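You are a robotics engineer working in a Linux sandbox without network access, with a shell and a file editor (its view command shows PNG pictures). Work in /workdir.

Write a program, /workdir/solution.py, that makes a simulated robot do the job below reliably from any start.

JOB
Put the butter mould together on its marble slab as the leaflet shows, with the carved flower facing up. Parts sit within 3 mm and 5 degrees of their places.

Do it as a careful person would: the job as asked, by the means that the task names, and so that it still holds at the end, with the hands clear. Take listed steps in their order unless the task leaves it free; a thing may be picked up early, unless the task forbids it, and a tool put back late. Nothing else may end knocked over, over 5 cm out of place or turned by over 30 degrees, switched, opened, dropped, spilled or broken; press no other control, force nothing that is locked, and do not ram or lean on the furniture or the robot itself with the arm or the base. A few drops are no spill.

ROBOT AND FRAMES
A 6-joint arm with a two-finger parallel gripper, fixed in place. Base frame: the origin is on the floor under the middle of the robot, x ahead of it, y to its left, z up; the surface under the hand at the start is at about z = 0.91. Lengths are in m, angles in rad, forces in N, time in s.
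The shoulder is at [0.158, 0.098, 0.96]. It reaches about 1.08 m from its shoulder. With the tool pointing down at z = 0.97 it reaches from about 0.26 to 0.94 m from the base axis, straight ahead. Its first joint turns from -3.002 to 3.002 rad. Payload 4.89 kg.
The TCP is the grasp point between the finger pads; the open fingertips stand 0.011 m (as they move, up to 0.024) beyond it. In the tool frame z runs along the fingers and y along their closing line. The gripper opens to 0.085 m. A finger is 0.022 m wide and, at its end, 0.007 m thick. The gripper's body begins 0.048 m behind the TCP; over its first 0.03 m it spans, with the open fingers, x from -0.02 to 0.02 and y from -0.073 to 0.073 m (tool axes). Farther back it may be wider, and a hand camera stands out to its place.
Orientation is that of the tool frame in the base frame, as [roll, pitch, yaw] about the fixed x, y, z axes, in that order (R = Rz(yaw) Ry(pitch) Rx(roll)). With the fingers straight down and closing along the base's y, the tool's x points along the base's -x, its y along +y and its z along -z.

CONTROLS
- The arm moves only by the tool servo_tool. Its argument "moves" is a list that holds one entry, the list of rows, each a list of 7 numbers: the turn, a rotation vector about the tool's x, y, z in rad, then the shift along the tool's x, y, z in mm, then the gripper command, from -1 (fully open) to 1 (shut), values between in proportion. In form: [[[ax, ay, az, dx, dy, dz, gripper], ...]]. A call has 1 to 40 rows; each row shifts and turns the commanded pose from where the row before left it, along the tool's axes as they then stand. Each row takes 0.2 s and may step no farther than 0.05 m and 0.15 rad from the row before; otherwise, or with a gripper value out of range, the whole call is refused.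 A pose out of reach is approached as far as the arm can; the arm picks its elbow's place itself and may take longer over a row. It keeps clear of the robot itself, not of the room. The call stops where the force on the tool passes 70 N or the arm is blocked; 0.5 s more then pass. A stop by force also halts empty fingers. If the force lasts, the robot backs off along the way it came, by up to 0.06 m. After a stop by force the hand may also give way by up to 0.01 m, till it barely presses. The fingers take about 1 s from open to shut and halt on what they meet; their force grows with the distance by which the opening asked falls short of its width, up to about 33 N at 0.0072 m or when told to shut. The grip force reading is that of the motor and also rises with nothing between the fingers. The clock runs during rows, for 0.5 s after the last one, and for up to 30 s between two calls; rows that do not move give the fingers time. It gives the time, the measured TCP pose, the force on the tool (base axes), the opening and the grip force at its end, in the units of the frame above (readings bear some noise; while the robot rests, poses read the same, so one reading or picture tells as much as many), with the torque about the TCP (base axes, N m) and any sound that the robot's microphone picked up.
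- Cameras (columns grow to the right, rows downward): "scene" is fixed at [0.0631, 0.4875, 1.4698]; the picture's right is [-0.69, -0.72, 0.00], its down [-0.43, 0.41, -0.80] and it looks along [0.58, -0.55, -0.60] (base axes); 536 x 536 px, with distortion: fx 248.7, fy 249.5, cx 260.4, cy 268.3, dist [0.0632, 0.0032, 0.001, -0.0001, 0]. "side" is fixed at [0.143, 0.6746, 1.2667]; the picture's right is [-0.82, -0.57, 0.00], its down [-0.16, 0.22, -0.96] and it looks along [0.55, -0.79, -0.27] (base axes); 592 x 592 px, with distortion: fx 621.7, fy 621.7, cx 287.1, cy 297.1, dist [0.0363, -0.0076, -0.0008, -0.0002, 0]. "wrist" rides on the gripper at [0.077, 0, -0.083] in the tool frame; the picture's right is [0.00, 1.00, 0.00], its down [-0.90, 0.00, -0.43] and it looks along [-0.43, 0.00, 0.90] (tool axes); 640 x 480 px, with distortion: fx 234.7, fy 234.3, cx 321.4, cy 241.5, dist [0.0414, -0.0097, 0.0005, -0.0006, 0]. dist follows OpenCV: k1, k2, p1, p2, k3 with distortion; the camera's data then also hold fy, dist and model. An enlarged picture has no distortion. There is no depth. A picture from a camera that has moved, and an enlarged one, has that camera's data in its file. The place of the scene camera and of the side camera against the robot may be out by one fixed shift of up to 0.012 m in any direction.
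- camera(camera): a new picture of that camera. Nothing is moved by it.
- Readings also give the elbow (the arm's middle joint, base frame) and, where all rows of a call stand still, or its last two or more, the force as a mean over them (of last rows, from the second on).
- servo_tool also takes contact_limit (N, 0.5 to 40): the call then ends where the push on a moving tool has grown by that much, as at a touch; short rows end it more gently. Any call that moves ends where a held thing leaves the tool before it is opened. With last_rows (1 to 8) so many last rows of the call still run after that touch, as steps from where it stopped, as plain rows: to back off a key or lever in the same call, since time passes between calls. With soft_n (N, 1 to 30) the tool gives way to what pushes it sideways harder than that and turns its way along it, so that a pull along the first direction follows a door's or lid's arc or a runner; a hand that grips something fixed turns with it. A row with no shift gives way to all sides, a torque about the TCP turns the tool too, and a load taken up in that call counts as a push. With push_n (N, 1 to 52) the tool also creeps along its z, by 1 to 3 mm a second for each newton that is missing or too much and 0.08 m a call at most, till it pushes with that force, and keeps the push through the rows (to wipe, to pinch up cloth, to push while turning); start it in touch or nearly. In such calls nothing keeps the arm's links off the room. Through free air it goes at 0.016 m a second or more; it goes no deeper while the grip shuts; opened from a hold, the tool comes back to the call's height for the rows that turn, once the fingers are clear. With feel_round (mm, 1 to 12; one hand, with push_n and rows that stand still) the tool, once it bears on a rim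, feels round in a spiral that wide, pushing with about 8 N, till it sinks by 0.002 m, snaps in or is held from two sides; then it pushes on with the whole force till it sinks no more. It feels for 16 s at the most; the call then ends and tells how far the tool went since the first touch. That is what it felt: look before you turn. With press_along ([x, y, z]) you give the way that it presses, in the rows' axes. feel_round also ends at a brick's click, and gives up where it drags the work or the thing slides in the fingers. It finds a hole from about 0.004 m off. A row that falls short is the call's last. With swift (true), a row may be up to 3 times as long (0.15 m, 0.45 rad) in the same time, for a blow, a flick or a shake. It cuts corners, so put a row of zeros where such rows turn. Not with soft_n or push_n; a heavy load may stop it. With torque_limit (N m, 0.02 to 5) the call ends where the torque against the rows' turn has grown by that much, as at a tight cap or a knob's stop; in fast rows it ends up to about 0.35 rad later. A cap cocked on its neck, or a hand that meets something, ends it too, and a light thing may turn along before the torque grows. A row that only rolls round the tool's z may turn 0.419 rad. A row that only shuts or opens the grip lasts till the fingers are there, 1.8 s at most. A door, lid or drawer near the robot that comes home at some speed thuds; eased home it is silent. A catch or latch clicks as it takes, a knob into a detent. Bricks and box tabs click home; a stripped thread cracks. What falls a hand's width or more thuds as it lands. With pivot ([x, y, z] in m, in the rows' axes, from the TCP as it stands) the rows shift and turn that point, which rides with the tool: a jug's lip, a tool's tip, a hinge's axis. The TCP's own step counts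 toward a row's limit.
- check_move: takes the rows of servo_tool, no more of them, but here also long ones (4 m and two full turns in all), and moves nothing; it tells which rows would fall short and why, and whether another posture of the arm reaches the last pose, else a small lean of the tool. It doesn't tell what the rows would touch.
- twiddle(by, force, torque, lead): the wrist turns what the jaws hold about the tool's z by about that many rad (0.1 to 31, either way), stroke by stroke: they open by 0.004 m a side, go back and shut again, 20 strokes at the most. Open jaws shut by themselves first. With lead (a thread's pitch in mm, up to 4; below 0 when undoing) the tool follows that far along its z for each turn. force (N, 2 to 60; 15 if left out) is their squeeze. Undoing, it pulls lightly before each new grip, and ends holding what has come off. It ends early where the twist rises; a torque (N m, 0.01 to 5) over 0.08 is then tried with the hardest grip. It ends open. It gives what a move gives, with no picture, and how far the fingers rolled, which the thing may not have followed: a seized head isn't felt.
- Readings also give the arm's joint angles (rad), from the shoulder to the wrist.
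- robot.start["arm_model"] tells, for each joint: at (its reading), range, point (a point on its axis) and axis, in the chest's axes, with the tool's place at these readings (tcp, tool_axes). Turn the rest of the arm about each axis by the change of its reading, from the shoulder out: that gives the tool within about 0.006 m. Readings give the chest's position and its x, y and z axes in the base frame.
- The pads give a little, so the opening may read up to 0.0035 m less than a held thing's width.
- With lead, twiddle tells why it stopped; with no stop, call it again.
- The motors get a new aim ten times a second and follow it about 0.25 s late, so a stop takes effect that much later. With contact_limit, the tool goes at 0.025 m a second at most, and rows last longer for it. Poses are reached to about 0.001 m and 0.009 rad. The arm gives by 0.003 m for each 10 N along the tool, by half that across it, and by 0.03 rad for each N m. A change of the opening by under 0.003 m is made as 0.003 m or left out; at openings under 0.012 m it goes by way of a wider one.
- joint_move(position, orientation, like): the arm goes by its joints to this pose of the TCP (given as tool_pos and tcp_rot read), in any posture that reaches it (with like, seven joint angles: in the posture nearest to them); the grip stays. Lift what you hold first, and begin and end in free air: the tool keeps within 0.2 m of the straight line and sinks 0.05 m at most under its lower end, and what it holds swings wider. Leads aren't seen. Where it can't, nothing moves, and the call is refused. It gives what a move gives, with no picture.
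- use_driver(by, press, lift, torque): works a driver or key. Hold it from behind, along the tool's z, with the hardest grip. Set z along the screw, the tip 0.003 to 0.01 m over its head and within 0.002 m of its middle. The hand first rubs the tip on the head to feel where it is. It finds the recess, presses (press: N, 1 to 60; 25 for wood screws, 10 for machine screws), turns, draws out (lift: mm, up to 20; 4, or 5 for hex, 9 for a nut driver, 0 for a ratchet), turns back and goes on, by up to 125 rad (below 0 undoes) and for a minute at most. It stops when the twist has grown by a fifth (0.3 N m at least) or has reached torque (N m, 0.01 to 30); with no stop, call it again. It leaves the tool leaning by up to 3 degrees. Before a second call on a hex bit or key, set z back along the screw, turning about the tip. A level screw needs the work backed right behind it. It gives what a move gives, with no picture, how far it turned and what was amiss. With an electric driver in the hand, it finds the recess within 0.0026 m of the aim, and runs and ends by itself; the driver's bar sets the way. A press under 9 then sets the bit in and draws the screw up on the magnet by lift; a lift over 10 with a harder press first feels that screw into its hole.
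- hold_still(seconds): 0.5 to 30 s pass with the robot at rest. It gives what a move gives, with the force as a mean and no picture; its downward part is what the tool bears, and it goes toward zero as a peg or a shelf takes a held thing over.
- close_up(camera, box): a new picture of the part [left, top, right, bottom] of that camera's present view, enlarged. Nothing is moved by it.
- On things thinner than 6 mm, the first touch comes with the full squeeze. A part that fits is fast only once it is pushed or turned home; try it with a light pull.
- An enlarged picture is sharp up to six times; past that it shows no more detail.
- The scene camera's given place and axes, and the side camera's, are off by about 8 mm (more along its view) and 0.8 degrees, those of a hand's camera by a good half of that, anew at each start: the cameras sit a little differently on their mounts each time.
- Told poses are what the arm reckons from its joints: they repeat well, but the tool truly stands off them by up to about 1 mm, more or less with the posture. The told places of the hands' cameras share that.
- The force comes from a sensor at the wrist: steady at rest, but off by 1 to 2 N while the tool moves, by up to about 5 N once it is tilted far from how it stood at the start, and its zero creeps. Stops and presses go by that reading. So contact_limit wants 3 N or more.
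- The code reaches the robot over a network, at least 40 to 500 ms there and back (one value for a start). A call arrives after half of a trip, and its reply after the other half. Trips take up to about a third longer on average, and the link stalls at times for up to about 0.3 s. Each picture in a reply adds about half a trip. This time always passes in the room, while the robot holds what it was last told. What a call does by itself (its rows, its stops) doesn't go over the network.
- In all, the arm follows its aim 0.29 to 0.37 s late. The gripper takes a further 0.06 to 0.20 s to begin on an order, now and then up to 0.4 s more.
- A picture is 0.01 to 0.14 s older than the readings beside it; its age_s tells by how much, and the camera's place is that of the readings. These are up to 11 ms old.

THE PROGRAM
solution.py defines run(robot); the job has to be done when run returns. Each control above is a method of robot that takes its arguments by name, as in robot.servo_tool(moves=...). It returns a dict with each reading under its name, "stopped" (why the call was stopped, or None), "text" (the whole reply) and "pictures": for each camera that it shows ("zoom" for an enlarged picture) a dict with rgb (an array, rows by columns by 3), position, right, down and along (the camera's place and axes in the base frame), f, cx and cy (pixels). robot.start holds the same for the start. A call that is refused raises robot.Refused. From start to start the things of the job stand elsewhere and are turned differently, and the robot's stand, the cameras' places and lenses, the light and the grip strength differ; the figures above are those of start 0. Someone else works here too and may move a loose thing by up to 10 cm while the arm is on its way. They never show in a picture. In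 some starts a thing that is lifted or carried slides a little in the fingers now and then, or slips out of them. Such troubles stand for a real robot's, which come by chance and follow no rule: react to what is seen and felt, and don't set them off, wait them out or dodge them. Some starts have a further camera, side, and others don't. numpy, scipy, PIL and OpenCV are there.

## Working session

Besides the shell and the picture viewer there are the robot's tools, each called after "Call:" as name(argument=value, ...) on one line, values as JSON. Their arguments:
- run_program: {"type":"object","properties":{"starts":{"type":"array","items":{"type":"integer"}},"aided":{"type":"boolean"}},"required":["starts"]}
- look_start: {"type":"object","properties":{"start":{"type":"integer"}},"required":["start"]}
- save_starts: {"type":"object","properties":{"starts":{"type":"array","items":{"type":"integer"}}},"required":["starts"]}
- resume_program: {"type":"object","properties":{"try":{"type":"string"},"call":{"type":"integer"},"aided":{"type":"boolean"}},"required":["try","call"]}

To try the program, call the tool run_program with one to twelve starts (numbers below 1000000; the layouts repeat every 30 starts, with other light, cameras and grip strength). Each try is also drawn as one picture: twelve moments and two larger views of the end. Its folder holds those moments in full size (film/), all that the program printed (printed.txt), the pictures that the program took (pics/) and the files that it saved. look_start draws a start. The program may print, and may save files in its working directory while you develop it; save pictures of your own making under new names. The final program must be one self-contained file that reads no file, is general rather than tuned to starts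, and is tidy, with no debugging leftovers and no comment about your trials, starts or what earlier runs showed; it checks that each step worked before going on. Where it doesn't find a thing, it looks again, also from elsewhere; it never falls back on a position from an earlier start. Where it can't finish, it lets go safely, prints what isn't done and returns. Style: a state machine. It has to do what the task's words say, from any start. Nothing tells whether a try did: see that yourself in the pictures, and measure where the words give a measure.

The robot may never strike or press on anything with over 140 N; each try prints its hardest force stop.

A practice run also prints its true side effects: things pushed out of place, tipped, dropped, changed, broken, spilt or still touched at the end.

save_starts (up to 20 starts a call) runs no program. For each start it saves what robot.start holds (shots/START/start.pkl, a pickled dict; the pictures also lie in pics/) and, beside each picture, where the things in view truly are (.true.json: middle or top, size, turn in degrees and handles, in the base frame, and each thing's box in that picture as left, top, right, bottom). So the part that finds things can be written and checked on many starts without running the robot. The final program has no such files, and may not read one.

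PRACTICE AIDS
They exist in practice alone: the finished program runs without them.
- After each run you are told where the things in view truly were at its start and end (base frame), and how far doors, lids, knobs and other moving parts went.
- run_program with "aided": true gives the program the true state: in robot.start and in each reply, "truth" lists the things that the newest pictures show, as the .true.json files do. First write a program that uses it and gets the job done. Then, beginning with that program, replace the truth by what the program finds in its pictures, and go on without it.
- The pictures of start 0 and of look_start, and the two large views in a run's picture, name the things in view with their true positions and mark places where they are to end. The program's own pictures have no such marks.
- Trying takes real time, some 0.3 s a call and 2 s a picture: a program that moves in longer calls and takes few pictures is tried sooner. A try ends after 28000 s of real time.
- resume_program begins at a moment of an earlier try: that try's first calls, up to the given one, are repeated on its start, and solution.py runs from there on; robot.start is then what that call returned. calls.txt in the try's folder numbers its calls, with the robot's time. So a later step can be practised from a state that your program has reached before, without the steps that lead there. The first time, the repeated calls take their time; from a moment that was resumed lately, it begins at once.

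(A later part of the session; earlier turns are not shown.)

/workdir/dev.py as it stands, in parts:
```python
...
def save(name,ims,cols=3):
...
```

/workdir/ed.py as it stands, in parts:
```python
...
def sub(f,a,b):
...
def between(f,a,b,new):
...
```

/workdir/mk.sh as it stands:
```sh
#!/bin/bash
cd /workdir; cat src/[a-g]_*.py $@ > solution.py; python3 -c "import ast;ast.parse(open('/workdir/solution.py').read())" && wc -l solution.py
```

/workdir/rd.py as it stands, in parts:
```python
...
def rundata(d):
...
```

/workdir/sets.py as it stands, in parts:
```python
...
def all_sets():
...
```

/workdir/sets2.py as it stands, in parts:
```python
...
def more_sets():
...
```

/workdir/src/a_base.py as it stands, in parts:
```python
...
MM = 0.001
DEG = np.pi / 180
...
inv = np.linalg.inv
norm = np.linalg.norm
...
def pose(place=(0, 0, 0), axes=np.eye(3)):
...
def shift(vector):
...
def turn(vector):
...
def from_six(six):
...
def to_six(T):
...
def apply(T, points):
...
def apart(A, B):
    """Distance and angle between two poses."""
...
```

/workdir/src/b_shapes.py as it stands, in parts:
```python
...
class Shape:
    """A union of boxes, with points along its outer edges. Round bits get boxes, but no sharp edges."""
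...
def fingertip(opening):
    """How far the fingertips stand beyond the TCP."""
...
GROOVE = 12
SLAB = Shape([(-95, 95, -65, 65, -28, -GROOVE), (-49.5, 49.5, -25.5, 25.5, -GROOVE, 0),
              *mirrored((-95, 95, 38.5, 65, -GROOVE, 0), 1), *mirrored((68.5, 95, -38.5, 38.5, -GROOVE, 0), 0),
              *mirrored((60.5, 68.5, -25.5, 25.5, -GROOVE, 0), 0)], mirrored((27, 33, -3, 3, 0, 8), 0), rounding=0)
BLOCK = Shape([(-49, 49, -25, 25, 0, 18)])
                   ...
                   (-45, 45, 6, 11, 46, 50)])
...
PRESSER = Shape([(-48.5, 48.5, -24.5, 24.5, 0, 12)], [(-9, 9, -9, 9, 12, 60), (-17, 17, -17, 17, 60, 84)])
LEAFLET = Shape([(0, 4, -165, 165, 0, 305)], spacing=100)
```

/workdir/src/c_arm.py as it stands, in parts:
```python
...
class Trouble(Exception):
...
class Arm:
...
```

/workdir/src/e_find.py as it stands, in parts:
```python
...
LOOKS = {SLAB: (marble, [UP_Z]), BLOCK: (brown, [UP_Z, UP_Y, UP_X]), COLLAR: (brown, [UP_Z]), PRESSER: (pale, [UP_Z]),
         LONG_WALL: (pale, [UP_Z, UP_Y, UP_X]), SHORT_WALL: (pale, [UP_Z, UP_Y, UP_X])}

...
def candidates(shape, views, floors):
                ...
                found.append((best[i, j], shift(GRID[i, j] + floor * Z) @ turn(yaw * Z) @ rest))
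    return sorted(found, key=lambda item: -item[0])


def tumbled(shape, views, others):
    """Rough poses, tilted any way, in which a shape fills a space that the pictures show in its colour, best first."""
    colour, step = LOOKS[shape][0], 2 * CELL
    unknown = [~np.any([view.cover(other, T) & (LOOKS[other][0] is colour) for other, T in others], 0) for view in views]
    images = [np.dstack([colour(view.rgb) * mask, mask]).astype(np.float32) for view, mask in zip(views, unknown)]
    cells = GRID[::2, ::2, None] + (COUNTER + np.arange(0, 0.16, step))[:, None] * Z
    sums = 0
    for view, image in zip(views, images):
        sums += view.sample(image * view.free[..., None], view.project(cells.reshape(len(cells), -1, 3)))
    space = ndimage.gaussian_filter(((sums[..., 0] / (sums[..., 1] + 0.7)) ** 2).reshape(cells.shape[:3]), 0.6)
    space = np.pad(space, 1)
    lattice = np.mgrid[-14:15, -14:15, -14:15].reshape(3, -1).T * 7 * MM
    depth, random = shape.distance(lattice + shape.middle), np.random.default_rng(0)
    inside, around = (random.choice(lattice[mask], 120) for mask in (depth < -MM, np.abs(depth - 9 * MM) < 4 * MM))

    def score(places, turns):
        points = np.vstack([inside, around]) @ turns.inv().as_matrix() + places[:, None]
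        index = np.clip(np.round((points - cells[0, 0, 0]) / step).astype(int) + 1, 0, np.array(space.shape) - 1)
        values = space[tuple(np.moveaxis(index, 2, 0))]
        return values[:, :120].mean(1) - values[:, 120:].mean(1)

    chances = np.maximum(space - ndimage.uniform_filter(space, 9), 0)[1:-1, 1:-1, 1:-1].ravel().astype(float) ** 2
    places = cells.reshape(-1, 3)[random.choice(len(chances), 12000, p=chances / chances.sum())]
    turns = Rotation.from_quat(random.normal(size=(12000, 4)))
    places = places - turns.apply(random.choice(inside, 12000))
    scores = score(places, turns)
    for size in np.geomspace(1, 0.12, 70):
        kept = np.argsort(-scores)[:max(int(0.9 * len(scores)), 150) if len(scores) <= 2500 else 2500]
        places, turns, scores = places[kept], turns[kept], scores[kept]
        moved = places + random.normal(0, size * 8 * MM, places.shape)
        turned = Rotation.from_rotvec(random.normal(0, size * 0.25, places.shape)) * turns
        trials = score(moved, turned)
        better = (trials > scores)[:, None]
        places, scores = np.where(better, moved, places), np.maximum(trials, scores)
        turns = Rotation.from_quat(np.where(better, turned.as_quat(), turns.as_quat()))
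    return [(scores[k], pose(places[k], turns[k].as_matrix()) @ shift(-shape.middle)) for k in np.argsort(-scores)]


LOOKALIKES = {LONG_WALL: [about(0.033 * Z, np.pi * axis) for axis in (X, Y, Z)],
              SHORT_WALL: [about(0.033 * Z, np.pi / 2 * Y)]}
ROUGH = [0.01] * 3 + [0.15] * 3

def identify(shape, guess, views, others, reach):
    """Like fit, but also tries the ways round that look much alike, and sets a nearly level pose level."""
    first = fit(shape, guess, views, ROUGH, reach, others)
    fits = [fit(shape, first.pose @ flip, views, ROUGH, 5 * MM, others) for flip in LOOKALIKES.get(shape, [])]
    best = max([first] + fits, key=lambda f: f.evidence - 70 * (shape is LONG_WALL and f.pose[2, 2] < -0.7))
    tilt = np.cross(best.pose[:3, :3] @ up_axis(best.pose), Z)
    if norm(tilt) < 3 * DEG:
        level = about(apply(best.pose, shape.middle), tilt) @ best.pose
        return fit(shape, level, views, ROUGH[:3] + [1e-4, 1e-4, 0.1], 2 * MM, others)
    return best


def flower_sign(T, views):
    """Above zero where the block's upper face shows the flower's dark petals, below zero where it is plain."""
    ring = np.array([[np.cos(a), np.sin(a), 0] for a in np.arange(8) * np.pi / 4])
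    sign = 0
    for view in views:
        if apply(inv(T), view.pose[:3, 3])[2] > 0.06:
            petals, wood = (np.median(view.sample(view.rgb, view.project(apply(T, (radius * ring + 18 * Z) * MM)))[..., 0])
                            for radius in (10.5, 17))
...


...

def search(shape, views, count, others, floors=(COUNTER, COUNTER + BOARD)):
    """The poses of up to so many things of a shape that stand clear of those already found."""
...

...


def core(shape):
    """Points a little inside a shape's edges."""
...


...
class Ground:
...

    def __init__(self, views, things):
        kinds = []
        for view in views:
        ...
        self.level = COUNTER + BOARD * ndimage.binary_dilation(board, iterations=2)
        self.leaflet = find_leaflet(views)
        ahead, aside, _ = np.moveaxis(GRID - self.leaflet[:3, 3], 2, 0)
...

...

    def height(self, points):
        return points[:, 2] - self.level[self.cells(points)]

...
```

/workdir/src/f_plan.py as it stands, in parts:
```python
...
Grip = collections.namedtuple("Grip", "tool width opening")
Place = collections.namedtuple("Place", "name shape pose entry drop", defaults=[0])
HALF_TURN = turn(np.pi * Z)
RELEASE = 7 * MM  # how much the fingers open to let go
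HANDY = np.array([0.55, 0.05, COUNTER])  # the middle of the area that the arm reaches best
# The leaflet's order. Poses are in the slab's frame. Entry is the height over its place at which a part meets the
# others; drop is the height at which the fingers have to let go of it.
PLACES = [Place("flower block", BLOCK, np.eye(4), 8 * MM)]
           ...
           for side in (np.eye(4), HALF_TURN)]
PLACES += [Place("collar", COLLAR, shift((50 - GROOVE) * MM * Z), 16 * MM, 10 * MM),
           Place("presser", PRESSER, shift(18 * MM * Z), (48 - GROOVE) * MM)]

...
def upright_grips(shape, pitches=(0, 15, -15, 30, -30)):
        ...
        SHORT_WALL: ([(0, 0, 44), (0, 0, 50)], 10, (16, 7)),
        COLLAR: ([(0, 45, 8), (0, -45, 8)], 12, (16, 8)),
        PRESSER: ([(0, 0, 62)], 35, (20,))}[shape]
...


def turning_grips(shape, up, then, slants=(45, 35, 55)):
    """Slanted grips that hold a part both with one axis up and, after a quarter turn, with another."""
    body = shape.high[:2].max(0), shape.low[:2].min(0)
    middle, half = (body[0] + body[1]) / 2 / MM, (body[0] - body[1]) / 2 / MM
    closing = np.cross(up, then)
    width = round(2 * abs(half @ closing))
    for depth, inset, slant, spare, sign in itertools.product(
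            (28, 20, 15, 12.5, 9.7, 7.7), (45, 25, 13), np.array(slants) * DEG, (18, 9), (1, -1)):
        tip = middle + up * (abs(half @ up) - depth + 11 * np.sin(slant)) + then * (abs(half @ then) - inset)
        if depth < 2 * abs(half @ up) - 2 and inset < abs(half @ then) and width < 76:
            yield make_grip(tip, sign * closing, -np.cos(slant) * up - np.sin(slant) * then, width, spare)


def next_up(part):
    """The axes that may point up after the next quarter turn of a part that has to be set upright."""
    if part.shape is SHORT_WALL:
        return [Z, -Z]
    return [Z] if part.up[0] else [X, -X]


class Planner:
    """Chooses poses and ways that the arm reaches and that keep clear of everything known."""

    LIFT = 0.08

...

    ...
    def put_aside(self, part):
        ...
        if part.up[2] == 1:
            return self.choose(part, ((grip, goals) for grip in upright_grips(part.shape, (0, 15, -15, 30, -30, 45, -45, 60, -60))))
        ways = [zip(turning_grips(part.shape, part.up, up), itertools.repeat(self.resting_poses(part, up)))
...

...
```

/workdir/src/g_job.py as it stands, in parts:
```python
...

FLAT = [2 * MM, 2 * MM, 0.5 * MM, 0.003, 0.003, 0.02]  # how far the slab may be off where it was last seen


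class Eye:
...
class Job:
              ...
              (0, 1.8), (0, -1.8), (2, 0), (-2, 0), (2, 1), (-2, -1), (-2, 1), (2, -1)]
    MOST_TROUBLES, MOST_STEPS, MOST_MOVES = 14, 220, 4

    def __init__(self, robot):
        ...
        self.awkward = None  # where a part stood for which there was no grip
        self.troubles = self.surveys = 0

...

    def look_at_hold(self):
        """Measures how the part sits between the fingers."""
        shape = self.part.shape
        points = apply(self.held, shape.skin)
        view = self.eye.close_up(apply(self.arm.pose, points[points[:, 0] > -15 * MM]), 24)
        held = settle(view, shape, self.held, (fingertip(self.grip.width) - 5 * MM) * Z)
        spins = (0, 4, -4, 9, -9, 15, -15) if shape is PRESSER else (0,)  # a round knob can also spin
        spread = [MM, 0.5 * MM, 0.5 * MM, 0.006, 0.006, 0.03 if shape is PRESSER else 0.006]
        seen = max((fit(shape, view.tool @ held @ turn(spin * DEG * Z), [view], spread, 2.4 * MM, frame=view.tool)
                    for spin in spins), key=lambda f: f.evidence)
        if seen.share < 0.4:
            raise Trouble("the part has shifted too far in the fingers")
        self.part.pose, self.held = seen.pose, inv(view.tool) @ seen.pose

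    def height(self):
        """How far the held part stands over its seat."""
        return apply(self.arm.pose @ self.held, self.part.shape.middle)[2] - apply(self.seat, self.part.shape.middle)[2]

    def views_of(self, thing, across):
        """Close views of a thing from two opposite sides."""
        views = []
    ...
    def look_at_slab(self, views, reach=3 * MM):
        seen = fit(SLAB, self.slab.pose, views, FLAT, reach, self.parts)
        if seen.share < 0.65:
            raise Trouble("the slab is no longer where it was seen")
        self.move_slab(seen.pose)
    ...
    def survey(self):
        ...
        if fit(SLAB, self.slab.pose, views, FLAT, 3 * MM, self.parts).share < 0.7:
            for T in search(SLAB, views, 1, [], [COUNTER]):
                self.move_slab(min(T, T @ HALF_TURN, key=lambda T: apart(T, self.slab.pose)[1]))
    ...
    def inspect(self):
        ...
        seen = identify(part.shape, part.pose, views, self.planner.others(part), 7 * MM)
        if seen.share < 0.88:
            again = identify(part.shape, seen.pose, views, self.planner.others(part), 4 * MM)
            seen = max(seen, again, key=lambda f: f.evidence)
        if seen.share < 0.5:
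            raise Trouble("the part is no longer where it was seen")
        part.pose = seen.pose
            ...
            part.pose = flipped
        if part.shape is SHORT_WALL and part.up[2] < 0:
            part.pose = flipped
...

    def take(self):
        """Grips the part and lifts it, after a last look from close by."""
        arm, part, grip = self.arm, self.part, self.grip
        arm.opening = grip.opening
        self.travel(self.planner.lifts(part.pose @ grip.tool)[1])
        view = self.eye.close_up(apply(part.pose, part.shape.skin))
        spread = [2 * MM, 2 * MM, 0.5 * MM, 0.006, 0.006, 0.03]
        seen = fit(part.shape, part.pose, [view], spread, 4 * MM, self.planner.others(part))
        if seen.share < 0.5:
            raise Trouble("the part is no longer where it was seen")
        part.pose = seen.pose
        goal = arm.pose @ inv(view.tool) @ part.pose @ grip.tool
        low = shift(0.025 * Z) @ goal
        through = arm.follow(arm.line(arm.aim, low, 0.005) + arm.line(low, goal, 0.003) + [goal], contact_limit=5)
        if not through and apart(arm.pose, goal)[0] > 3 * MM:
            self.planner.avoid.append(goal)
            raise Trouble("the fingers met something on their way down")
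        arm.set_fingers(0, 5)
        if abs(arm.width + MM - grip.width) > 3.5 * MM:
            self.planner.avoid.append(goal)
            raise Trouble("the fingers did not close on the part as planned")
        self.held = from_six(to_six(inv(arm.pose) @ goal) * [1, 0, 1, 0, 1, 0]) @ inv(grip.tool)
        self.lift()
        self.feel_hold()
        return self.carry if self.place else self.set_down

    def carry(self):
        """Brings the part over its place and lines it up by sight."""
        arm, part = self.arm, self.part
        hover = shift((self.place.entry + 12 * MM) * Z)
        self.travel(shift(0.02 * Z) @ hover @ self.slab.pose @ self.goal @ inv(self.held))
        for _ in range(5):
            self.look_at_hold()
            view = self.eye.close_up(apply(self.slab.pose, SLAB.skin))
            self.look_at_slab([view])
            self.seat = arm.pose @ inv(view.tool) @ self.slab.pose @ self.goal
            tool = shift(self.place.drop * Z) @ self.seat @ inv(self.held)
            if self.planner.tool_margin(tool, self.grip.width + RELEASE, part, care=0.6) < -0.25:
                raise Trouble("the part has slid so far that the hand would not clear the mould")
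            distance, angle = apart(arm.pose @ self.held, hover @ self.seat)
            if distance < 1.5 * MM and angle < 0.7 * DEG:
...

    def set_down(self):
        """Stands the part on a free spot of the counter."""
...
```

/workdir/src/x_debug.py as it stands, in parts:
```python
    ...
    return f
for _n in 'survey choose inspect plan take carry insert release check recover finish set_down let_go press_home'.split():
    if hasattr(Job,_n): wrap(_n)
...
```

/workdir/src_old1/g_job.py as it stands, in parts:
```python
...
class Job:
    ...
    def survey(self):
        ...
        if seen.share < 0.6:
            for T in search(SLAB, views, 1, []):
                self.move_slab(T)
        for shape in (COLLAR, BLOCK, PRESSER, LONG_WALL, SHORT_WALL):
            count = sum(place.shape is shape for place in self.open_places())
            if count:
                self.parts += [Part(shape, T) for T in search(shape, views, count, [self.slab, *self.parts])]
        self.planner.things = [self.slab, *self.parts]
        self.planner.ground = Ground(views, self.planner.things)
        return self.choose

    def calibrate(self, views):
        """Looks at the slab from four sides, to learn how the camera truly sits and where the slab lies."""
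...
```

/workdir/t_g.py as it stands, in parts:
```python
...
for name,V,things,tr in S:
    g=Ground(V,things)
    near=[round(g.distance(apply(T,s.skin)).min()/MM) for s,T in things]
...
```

```bash
cd /workdir && cat > t_s.py <<'E'
from sets2 import *
S=more_sets()+all_sets()
for name,V,things,tr in S:
    print(name,' '.join('%s%.2f'%(LABEL[s].split()[-2][:2],fit(s,T,V,ROUGH,4*MM,things[:k]).share) for k,(s,T) in enumerate(things)))
E
python3 t_s.py
```

```text
017_10 ma0.97 mo0.95 fl0.90 bu0.86 mo0.87 mo0.81 mo0.91 mo0.91
017_11 ma0.96 mo0.95 fl0.89 bu0.85 mo0.87 mo0.88 mo0.90 mo0.89
017_12 ma0.93 mo0.86 fl0.86 bu0.90 mo0.84 mo0.76 mo0.90 mo0.89
017_2 ma0.92 mo0.93 fl0.95 bu0.88 mo0.85 mo0.88 mo0.93 mo0.91
017_3 ma0.96 mo0.90 fl0.85 bu0.79 mo0.88 mo0.82 mo0.93 mo0.90
017_8 ma0.92 mo0.84 fl0.80 bu0.93 mo0.81 mo0.77 mo0.74 mo0.80
017_9 ma0.94 mo0.91 fl0.92 bu0.82 mo0.86 mo0.86 mo0.89 mo0.89
018_13 ma0.96 mo0.92 fl0.90 bu0.97 mo0.88 mo0.86 mo0.92 mo0.87
018_15 ma0.93 mo0.87 fl0.90 bu0.93 mo0.80 mo0.85 mo0.93 mo0.93
018_16 ma0.89 mo0.87 fl0.93 bu0.83 mo0.87 mo0.72 mo0.75 mo0.76
018_17 ma0.93 mo0.88 fl0.95 bu0.95 mo0.82 mo0.89 mo0.93 mo0.89
018_18 ma0.94 mo0.89 fl0.93 bu0.89 mo0.84 mo0.84 mo0.94 mo0.92
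018_19 ma0.98 mo0.93 fl0.91 bu0.87 mo0.84 mo0.78 mo0.84 mo0.92
018_21 ma0.95 mo0.90 fl0.86 bu0.94 mo0.82 mo0.91 mo0.92 mo0.90
018_6 ma0.96 mo0.94 fl0.89 bu0.85 mo0.85 mo0.84 mo0.91 mo0.88
_start0 ma0.95 mo0.90 fl0.89 bu0.88 mo0.91 mo0.87 mo0.92 mo0.86
_start3 ma0.98 mo0.90 fl0.87 bu0.85 mo0.89 mo0.83 mo0.94 mo0.90
_start4 ma0.91 mo0.92 fl0.91 bu0.86 mo0.87 mo0.83 mo0.91 mo0.93
_start8 ma0.85 mo0.80 fl0.83 bu0.91 mo0.77 mo0.75 mo0.79 mo0.74
start11 ma0.95 mo0.95 fl0.89 bu0.86 mo0.88 mo0.94 mo0.89 mo0.83
start12 ma0.94 mo0.87 fl0.87 bu0.90 mo0.90 mo0.90 mo0.90 mo0.91
start14 ma0.94 mo0.89 fl0.76 bu0.95 mo0.87 mo0.89 mo0.89 mo0.85
start15 ma0.93 mo0.86 fl0.89 bu0.86 mo0.88 mo0.88 mo0.93 mo0.92
start22 ma0.93 mo0.89 fl0.80 bu0.80 mo0.90 mo0.92 mo0.91 mo0.77
start24 ma0.95 mo0.93 fl0.86 bu0.88 mo0.84 mo0.85 mo0.93 mo0.93
start25 ma0.94 mo0.92 fl0.91 bu0.93 mo0.86 mo0.87 mo0.89 mo0.86
start31 ma0.97 mo0.88 fl0.87 bu0.96 mo0.87 mo0.87 mo0.91 mo0.91
_start0 ma0.96 mo0.88 fl0.91 bu0.90 mo0.87 mo0.83 mo0.90 mo0.90
start14 ma0.94 mo0.90 fl0.76 bu0.96 mo0.90 mo0.82 mo0.89 mo0.86
_start2 ma0.91 mo0.90 fl0.94 bu0.88 mo0.79 mo0.80 mo0.86 mo0.80
_start4 ma0.90 mo0.91 fl0.93 bu0.85 mo0.86 mo0.84 mo0.93 mo0.91
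_start5 ma0.98 mo0.87 fl0.81 bu0.91 mo0.88 mo0.80 mo0.93 mo0.92
_start7 ma0.93 mo0.93 fl0.89 bu0.88 mo0.85 mo0.82 mo0.91 mo0.90
```

```bash
cd /workdir && python3 - <<'E'
from rd import *
D=rundata('runs/018_start18');ims=[]
n=D['plans'][-1]['n'];T=D['plans'][-1]['things'][D['plans'][-1]['part']][1]
V=[D['view'](p) for p in D['pics'] if p['state']=='inspect' and p['n']<=n][-2:]+[D['view'](p) for p in D['pics'] if p['state']=='take' and p['n']>n][:1]
for v in V:
    im=draw(v,[(PRESSER,T)]);a=np.linspace(0,6.28,40)
    for z,r in((72,17.5),(60,9),(84,0.5),(12,9)):
        for u in v.project(apply(T,np.c_[r*np.cos(a),r*np.sin(a),z+0*a]*MM)): cv2.circle(im,tuple(np.round(u).astype(int)),1,(255,0,0))
    ims.append(cv2.resize(im,(520,390)))
save('a',ims,3)
E
```

```text
(no output)
```

View /workdir/v/a.png

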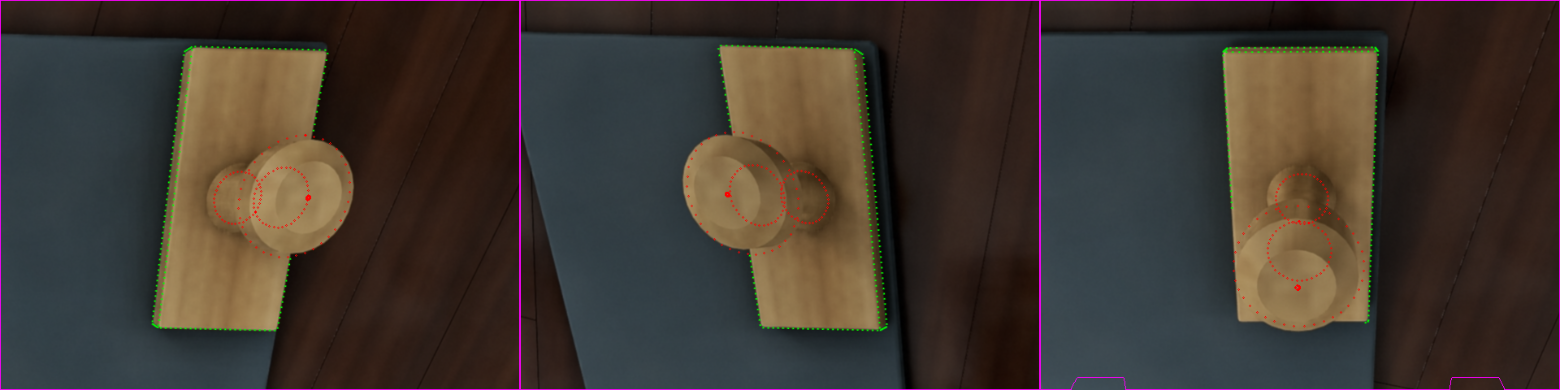

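```bash
cd /workdir && python3 - <<'E'
from ed import *
sub('b_shapes.py','LEAFLET = Shape([(0, 4, -165, 165, 0, 305)], spacing=100)','LEAFLET = Shape([(0, 120, -165, 165, 0, 305)], spacing=100)  # with the space behind it')
sub('e_find.py','SHORT_WALL: (pale, [UP_Z, UP_Y, UP_X])}','SHORT_WALL: (pale, [UP_Z, UP_Y, UP_X]), LEAFLET: (pale, [])}')
between('e_find.py','def tumbled(','LOOKALIKES = {','''def tumbled(shape, views, others):
    """Rough poses, tilted any way, in which a shape fills a space that the pictures show in its colour, best first."""
    colour, step, sums = LOOKS[shape][0], 2 * CELL, 0
    cells = GRID[::2, ::2, None] + (COUNTER + np.arange(0, 0.16, step))[:, None] * Z
    for view in views:
        mask = view.free * ~np.any([view.cover(other, T) & (LOOKS[other][0] is colour) for other, T in others], 0)
        image = np.float32(np.dstack([colour(view.rgb) * mask, mask]))
        sums += view.sample(image, view.project(cells.reshape(len(cells), -1, 3)))
    space = ndimage.gaussian_filter(((sums[..., 0] / (sums[..., 1] + 0.7)) ** 2).reshape(cells.shape[:3]), 0.6)
    lattice = np.mgrid[-14:15, -14:15, -14:15].reshape(3, -1).T * 7 * MM
    depth, random = shape.distance(lattice + shape.middle), np.random.default_rng(0)
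    inside, around = (random.choice(lattice[mask], 120) for mask in (depth < -MM, np.abs(depth - 9 * MM) < 4 * MM))

    def score(places, turns):
        points = np.vstack([inside, around]) @ turns.inv().as_matrix() + places[:, None]
        values = ndimage.map_coordinates(space, np.moveaxis((points - cells[0, 0, 0]) / step, 2, 0), order=0)
        return values[:, :120].mean(1) - values[:, 120:].mean(1)

    chances = np.maximum(space - ndimage.uniform_filter(space, 9), 1e-9).ravel().astype(float) ** 2
    turns = Rotation.from_quat(random.normal(size=(12000, 4)))
    places = random.choice(cells.reshape(-1, 3), 12000, p=chances / chances.sum()) - turns.apply(random.choice(inside, 12000))
    scores = score(places, turns)
    for count, size in zip(np.geomspace(2500, 200, 60), np.geomspace(1, 0.12, 60)):
        kept = np.argsort(-scores)[:int(count)]
        places, turns, scores = places[kept], turns[kept], scores[kept]
        moved = places + random.normal(0, size * 8 * MM, places.shape)
        turned = Rotation.from_rotvec(random.normal(0, size * 0.25, places.shape)) * turns
        trials = score(moved, turned)
        better = (trials > scores)[:, None]
        places, scores = np.where(better, moved, places), np.maximum(trials, scores)
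        turns = Rotation.from_quat(np.where(better, turned.as_quat(), turns.as_quat()))
    found = []
    for k in np.argsort(-scores):
        T = pose(places[k], turns[k].as_matrix()) @ shift(-shape.middle)
        if all(shape.distance(apply(inv(other) @ T, shape.skin[::9])).max() > 5 * MM for other in found):
            found.append(T)
            yield T


''')
sub('e_find.py','    return sorted(found, key=lambda item: -item[0])','    return [T for _, T in sorted(found, key=lambda item: -item[0])]')
between('e_find.py','def identify(','def flower_sign','''def identify(shape, guess, views, others, reach):
    """Like fit, but also tries poses that look much alike, and sets a nearly level pose level."""
    def best_of(fits):
        return max(fits, key=lambda f: f.evidence - 70 * (shape is LONG_WALL and f.pose[2, 2] < -0.7))

    best = fit(shape, guess, views, ROUGH, reach, others)
    if best.share < 0.85:
        middle = apply(best.pose, shape.middle)
        jolts = [np.eye(4), shift(6 * MM * Z), shift(-6 * MM * Z), *(about(middle, 0.15 * axis) for axis in (X, -X, Y, -Y))]
        best = best_of([best] + [fit(shape, jolt @ best.pose, views, ROUGH, 5 * MM, others) for jolt in jolts])
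    best = best_of([best] + [fit(shape, best.pose @ T, views, ROUGH, 5 * MM, others) for T in LOOKALIKES.get(shape, [])])
    tilt = np.cross(best.pose[:3, :3] @ up_axis(best.pose), Z)
    if norm(tilt) < 3 * DEG:
        level = about(apply(best.pose, shape.middle), tilt) @ best.pose
        return fit(shape, level, views, ROUGH[:3] + [1e-4, 1e-4, 0.1], 2 * MM, others)
    return best


''')
between('e_find.py','def search(','def core','''def search(shape, views, count, others, thorough=False):
    """The poses of up to so many things of a shape that stand clear of those already found.

    A thorough search also finds what has fallen: things that lie on others or lean against them.
    """
    def clear(T, things=others):
        return all(other.distance(apply(inv(place) @ T, core(shape))).min() > 0 for other, place in things)

    floors = COUNTER + np.array([0, 10, 20, 30, 45, 62, 82] if thorough else [0, 10]) * MM
    guesses = list(itertools.islice(filter(clear, candidates(shape, views, floors)), 8 * count))
    if thorough:
        guesses += itertools.islice(filter(clear, tumbled(shape, views, others)), 30)
    found = []
    for best in sorted((fit(shape, T, views, ROUGH, 8 * MM, others) for T in guesses), key=lambda f: -f.share):
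        if best.share > (0.45 if thorough or shape is SLAB else 0.68) and len(found) < count:
            if clear(best.pose, [*others, *found]):
                found.append((shape, identify(shape, best.pose, views, others, 4 * MM).pose))
    return [T for _, T in found]


''')
sub('e_find.py','def __init__(self, views, things):\n        kinds','def __init__(self, views, things, leaflet):\n        kinds')
sub('e_find.py','self.leaflet = find_leaflet(views)','self.leaflet = leaflet')
between('g_job.py','            for T in search(SLAB, views, 1, [], [COUNTER]):','        return self.choose','''            for T in search(SLAB, views, 1, []):
                self.move_slab(min(T, T @ HALF_TURN, key=lambda T: apart(T, self.slab.pose)[1]))
        leaflet = Part(LEAFLET, find_leaflet(views))
        for thorough, shape in itertools.product((False, True), (COLLAR, BLOCK, PRESSER, LONG_WALL, SHORT_WALL)):
            count = sum(place.shape is shape for place in PLACES) - sum(part.shape is shape for part in self.parts)
            if count:
                found = search(shape, views, count, [leaflet, self.slab, *self.parts], thorough)
                self.parts += [Part(shape, T) for T in found]
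        self.planner.things = [self.slab, *self.parts]
        self.planner.ground = Ground(views, self.planner.things, leaflet.pose)
''')
sub('g_job.py','''        if seen.share < 0.88:
            again = identify(part.shape, seen.pose, views, self.planner.others(part), 4 * MM)
            seen = max(seen, again, key=lambda f: f.evidence)
''','')
sub('g_job.py','if part.shape is SHORT_WALL and part.up[2] < 0:','if part.shape in (SHORT_WALL, COLLAR) and part.up[2] < 0:')
sub('g_job.py','if seen.share < 0.65:\n            raise Trouble("the slab','if seen.share < 0.5:\n            raise Trouble("the slab')
# hold
between('g_job.py','    def look_at_hold(self):','    def height','''    def look_at_hold(self):
        """Measures how the part sits between the fingers."""
        shape, pads = self.part.shape, (fingertip(self.grip.width) - 5 * MM) * Z
        points = apply(self.held, shape.skin)
        view = self.eye.close_up(apply(self.arm.pose, points[points[:, 0] > -15 * MM]), 24)
        held, frame = settle(view, shape, self.held, pads), view.tool @ shift(pads)
        spins = (0, 4, -4, 9, -9, 15, -15) if shape is PRESSER else (0,)  # a round knob can also spin
        spread = [MM, 0.5 * MM, 0.5 * MM, 0.006, 0.006, 0.03 if shape is PRESSER else 0.006]
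        fits = [fit(shape, view.tool @ held @ turn(spin * DEG * Z), [view], spread, 2.4 * MM, frame=view.tool)
                for spin in spins]
        if max(f.share for f in fits) < (0.5 if shape is PRESSER else 0.7):
            for roll, pitch in itertools.product((0, 8, -8, 16, -16), (0, 7, -7)):
                guess = view.tool @ about(pads, (roll * X + pitch * Y) * DEG) @ held
                fits.append(fit(shape, guess, [view], [3 * MM, MM, 3 * MM, 0.1, 0.1, 0.03], 6 * MM, frame=frame))
        seen = max(fits, key=lambda f: f.share)
        if seen.share < 0.4:
            raise Trouble("the part has shifted too far in the fingers")
        self.part.pose, self.held = seen.pose, inv(view.tool) @ seen.pose

''')
between('g_job.py','    def take(self):','    def set_down','''    def take(self):
        """Grips the part and lifts it, looking again on the way down to it."""
        arm, part, grip = self.arm, self.part, self.grip
        arm.opening = grip.opening
        self.travel(self.planner.lifts(part.pose @ grip.tool)[1])
        for height, step in ((0.025, 0.005), (0, 0.003)):
            view = self.eye.close_up(apply(part.pose, part.shape.skin))
            spread = [2 * MM, 2 * MM, 0.5 * MM, 0.006, 0.006, 0.03]
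            seen = fit(part.shape, part.pose, [view], spread, 4 * MM, self.planner.others(part))
            if seen.share < 0.5:
                raise Trouble("the part is no longer where it was seen")
            part.pose = seen.pose
            goal = shift(height * Z) @ arm.pose @ inv(view.tool) @ part.pose @ grip.tool
            if not arm.slide(goal, step, contact_limit=5) and apart(arm.pose, goal)[0] > 3 * MM:
                self.planner.avoid.append(part.pose @ grip.tool)
                raise Trouble("the fingers met something on their way down")
        arm.set_fingers(0, 5)
        if abs(arm.width + MM - grip.width) > 3.5 * MM:
            self.planner.avoid.append(goal)
            raise Trouble("the fingers did not close on the part as planned")
        self.held = from_six(to_six(inv(arm.pose) @ goal) * [1, 0, 1, 0, 1, 0]) @ inv(grip.tool)
        self.lift()
        self.feel_hold()
        return self.carry if self.place else self.set_down

    def carry(self):
        """Brings the part over its place."""
        self.travel(shift((self.place.entry + HOVER + 0.02) * Z) @ self.slab.pose @ self.goal @ inv(self.held))
        self.rounds = 0
        return self.line_up

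    def line_up(self):
        """Lines the part up with its place, by sight."""
        arm, hover = self.arm, shift((self.place.entry + HOVER) * Z)
        for _ in range(5):
            self.look_at_hold()
            view = self.eye.close_up(apply(self.slab.pose, SLAB.skin))
            self.look_at_slab([view])
            self.seat = arm.pose @ inv(view.tool) @ self.slab.pose @ self.goal
            tool = shift(self.place.drop * Z) @ self.seat @ inv(self.held)
            if self.planner.tool_margin(tool, self.grip.width + RELEASE, self.part, care=0.6) < -0.25:
                raise Trouble("the part has slid so far that the hand would not clear the mould")
            distance, angle = apart(arm.pose @ self.held, hover @ self.seat)
            if distance < 1.5 * MM and angle < 0.7 * DEG:
                break
            arm.slide(hover @ self.seat @ inv(self.held) @ inv(arm.pose) @ arm.aim, 0.008)
            self.feel_hold()
        return self.insert

    def insert(self):
        """Lowers the part by feel. On a rim it is tried a little to the side, and after that lined up anew."""
        arm, place = self.arm, self.place
        centre, lowest = arm.aim[:3, 3], self.height()
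        nudges = allowed = self.NUDGES[:self.ROUNDS[self.rounds]]
        while True:
            depth = self.height() - (place.drop or -1.5 * MM)
            through = arm.slide(shift(-depth * Z) @ arm.aim, 0.0012, contact_limit=4)
            self.feel_hold()
            if through or self.height() < place.home:
                return self.release
            if self.height() < lowest - 4 * MM:
                centre, lowest, nudges = arm.aim[:3, 3], self.height(), allowed
            if not nudges:
                break
            raised = shift(3 * MM * Z) @ arm.aim
            aside = (centre - raised[:3, 3]) * (1 - Z) + self.seat[:3, :2] @ nudges[0] * MM
            arm.follow([raised, shift(aside) @ raised, shift(aside) @ raised])
            nudges = nudges[1:]
        self.rounds += 1
        if self.rounds == len(self.ROUNDS):
            raise Trouble("the part does not go in")
        arm.slide(shift((place.entry + HOVER - self.height()) * Z) @ arm.aim, 0.004)
        self.feel_hold()
        return self.line_up

''')
sub('g_job.py','''    MOST_TROUBLES,''','''    ROUNDS = [3, 9, len(NUDGES)]  # how many of them are tried after each lining up
    MOST_TROUBLES,''')
sub('g_job.py','self.troubles = self.surveys = 0','self.troubles = self.surveys = self.rounds = 0')
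sub('g_job.py','''off where it was last seen
''','''off where it was last seen
HOVER = 12 * MM  # how far over the other parts a part is lined up
''')
# places and grips
sub('f_plan.py','"name shape pose entry drop", defaults=[0])','"name shape pose entry home drop", defaults=[4 * MM, 0])')
sub('f_plan.py','''# others; drop is the height at which the fingers have to let go of it.''','''# others, home the height below which no rim can stop it, and drop the height at which the fingers have to let go.''')
sub('f_plan.py','16 * MM, 10 * MM),','16 * MM, 14 * MM, 12 * MM),')
sub('f_plan.py','(48 - GROOVE) * MM)]','(48 - GROOVE) * MM, 20 * MM)]')
sub('f_plan.py','COLLAR: ([(0, 45, 8), (0, -45, 8)]','COLLAR: ([(0, 45, 6), (0, -45, 6)]')
between('f_plan.py','def turning_grips','class Planner','''def turning_grips(shape, up, then, slants=(45, 35, 55)):
    """Slanted grips that hold a part both with one axis up and, after a quarter turn, with another."""
    body = shape.high[:2].max(0), shape.low[:2].min(0)
    middle, half = (body[0] + body[1]) / 2 / MM, (body[0] - body[1]) / 2 / MM
    closing = np.cross(up, then)
    width = round(2 * abs(half @ closing))
    for depth, inset, slant, spare, sign in itertools.product(
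            (28, 20, 15, 12.5, 9.7, 7.7), (45, 25, 13), np.array(slants) * DEG, (18, 9), (1, -1)):
        approach = -np.cos(slant) * up - np.sin(slant) * then
        tip = middle + up * (abs(half @ up) - depth + 11 * np.sin(slant)) + then * (abs(half @ then) - inset)
        if shape is PRESSER and depth < 10 and inset < 20:
            yield make_grip(KNOB + depth * approach, sign * closing, approach, 35, spare)
        elif shape is not PRESSER and depth < 2 * abs(half @ up) - 2 and inset < abs(half @ then) and width < 76:
            yield make_grip(tip, sign * closing, approach, width, spare)


def next_up(part):
    """The axes that may point up after the next quarter turn of a part that has to be set upright."""
    if part.shape is SHORT_WALL:
        return [Z, -Z]
    return [Z] if part.up[0] or part.shape is PRESSER else [X, -X]


''')
sub('f_plan.py','''RELEASE = 7 * MM''','''KNOB = 74 * Z  # the middle of the presser's knob, in mm
RELEASE = 7 * MM''')
E
sed -i "s/'survey choose inspect plan take carry insert/'survey choose inspect plan take carry line_up insert/" src/x_debug.py
sed -i 's/Ground(V,things)/Ground(V,things,find_leaflet(V))/' sets2.py t_g.py
cat > t_f.py <<'E'
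from t_t import *
for d,shape,a,b in (('018_start21',COLLAR,248,480),('018_start13',LONG_WALL,138,170),('017_start8',SHORT_WALL,145,330)):
  D=rundata('runs/'+d)
  for S in surveys(D):
    if not a<=S[0]['n']<=b: continue
    V=[D['view'](p) for p in S];oth=things_at(D,S[0]['n'])+[(LEAFLET,find_leaflet(V))];t=time.time()
    f=search(shape,V,1,oth);k='quick'
    if not f: f=search(shape,V,1,oth,True);k='thorough'
    print(d,S[0]['n'],k,'%.1fs'%(time.time()-t),[(apply(T,shape.middle)/MM,T[2,:3],round(fit(shape,T,V,ROUGH,2*MM,oth).share,2)) for T in f])
E
python3 t_f.py
```

```text
018_start21 252 thorough 18.4s [(array([ 663.93, -240.21,  944.56]), array([0.  , 0.54, 0.84]), np.float64(0.87))]
018_start21 272 thorough 14.9s [(array([ 663.96, -239.91,  945.13]), array([-0.  , -0.54,  0.84]), np.float64(0.91))]
018_start21 294 thorough 13.7s [(array([ 663.67, -240.12,  944.24]), array([-0.  ,  0.53, -0.85]), np.float64(0.85))]
018_start21 314 thorough 15.3s [(array([ 663.95, -240.2 ,  944.51]), array([-0.01,  0.54, -0.84]), np.float64(0.85))]
018_start21 337 thorough 12.7s [(array([ 663.9 , -239.75,  945.16]), array([-0.  , -0.54,  0.84]), np.float64(0.89))]
018_start21 359 thorough 15.7s [(array([ 663.74, -239.88,  944.45]), array([-0.  , -0.53,  0.85]), np.float64(0.85))]
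018_start21 379 thorough 15.1s [(array([ 663.76, -239.89,  944.63]), array([-0.  ,  0.53,  0.85]), np.float64(0.86))]
018_start21 399 thorough 12.9s [(array([ 663.94, -239.91,  945.02]), array([ 0.  , -0.53, -0.85]), np.float64(0.87))]
018_start21 421 thorough 18.6s [(array([ 663.68, -239.92,  944.2 ]), array([0.  , 0.53, 0.85]), np.float64(0.84))]
018_start21 441 thorough 13.9s [(array([ 663.87, -240.03,  944.4 ]), array([ 0.  ,  0.54, -0.84]), np.float64(0.87))]
018_start21 461 thorough 14.7s [(array([ 663.83, -239.73,  945.04]), array([0.  , 0.54, 0.84]), np.float64(0.89))]
018_start13 144 quick 4.8s [(array([763.76, -42.06, 923.15]), array([-0.  , -0.94,  0.33]), np.float64(0.95))]
018_start13 168 quick 4.7s [(array([763.75, -42.07, 923.46]), array([ 0.  , -0.94, -0.34]), np.float64(0.97))]
017_start8 149 quick 3.2s [(array([798.85, -72.59, 936.35]), array([-0., -1.,  0.]), np.float64(0.86))]
017_start8 175 quick 3.3s [(array([803.49, -54.75, 935.44]), array([-0., -1.,  0.]), np.float64(0.91))]
017_start8 203 quick 3.3s [(array([837.09, -56.64, 930.29]), array([ 0.24, -0.97,  0.01]), np.float64(0.86))]
017_start8 230 quick 3.5s [(array([840.06, -22.36, 931.62]), array([-0.24, -0.97, -0.  ]), np.float64(0.85))]
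017_start8 280 quick 3.6s [(array([842.19,  18.02, 930.83]), array([ 0.24, -0.97, -0.  ]), np.float64(0.91))]
017_start8 309 quick 3.7s [(array([809.38,  20.57, 934.84]), array([-0., -1., -0.]), np.float64(0.86))]
```

```bash
cd /workdir && ./mk.sh src/x_debug.py
```

```text
1468 solution.py
```

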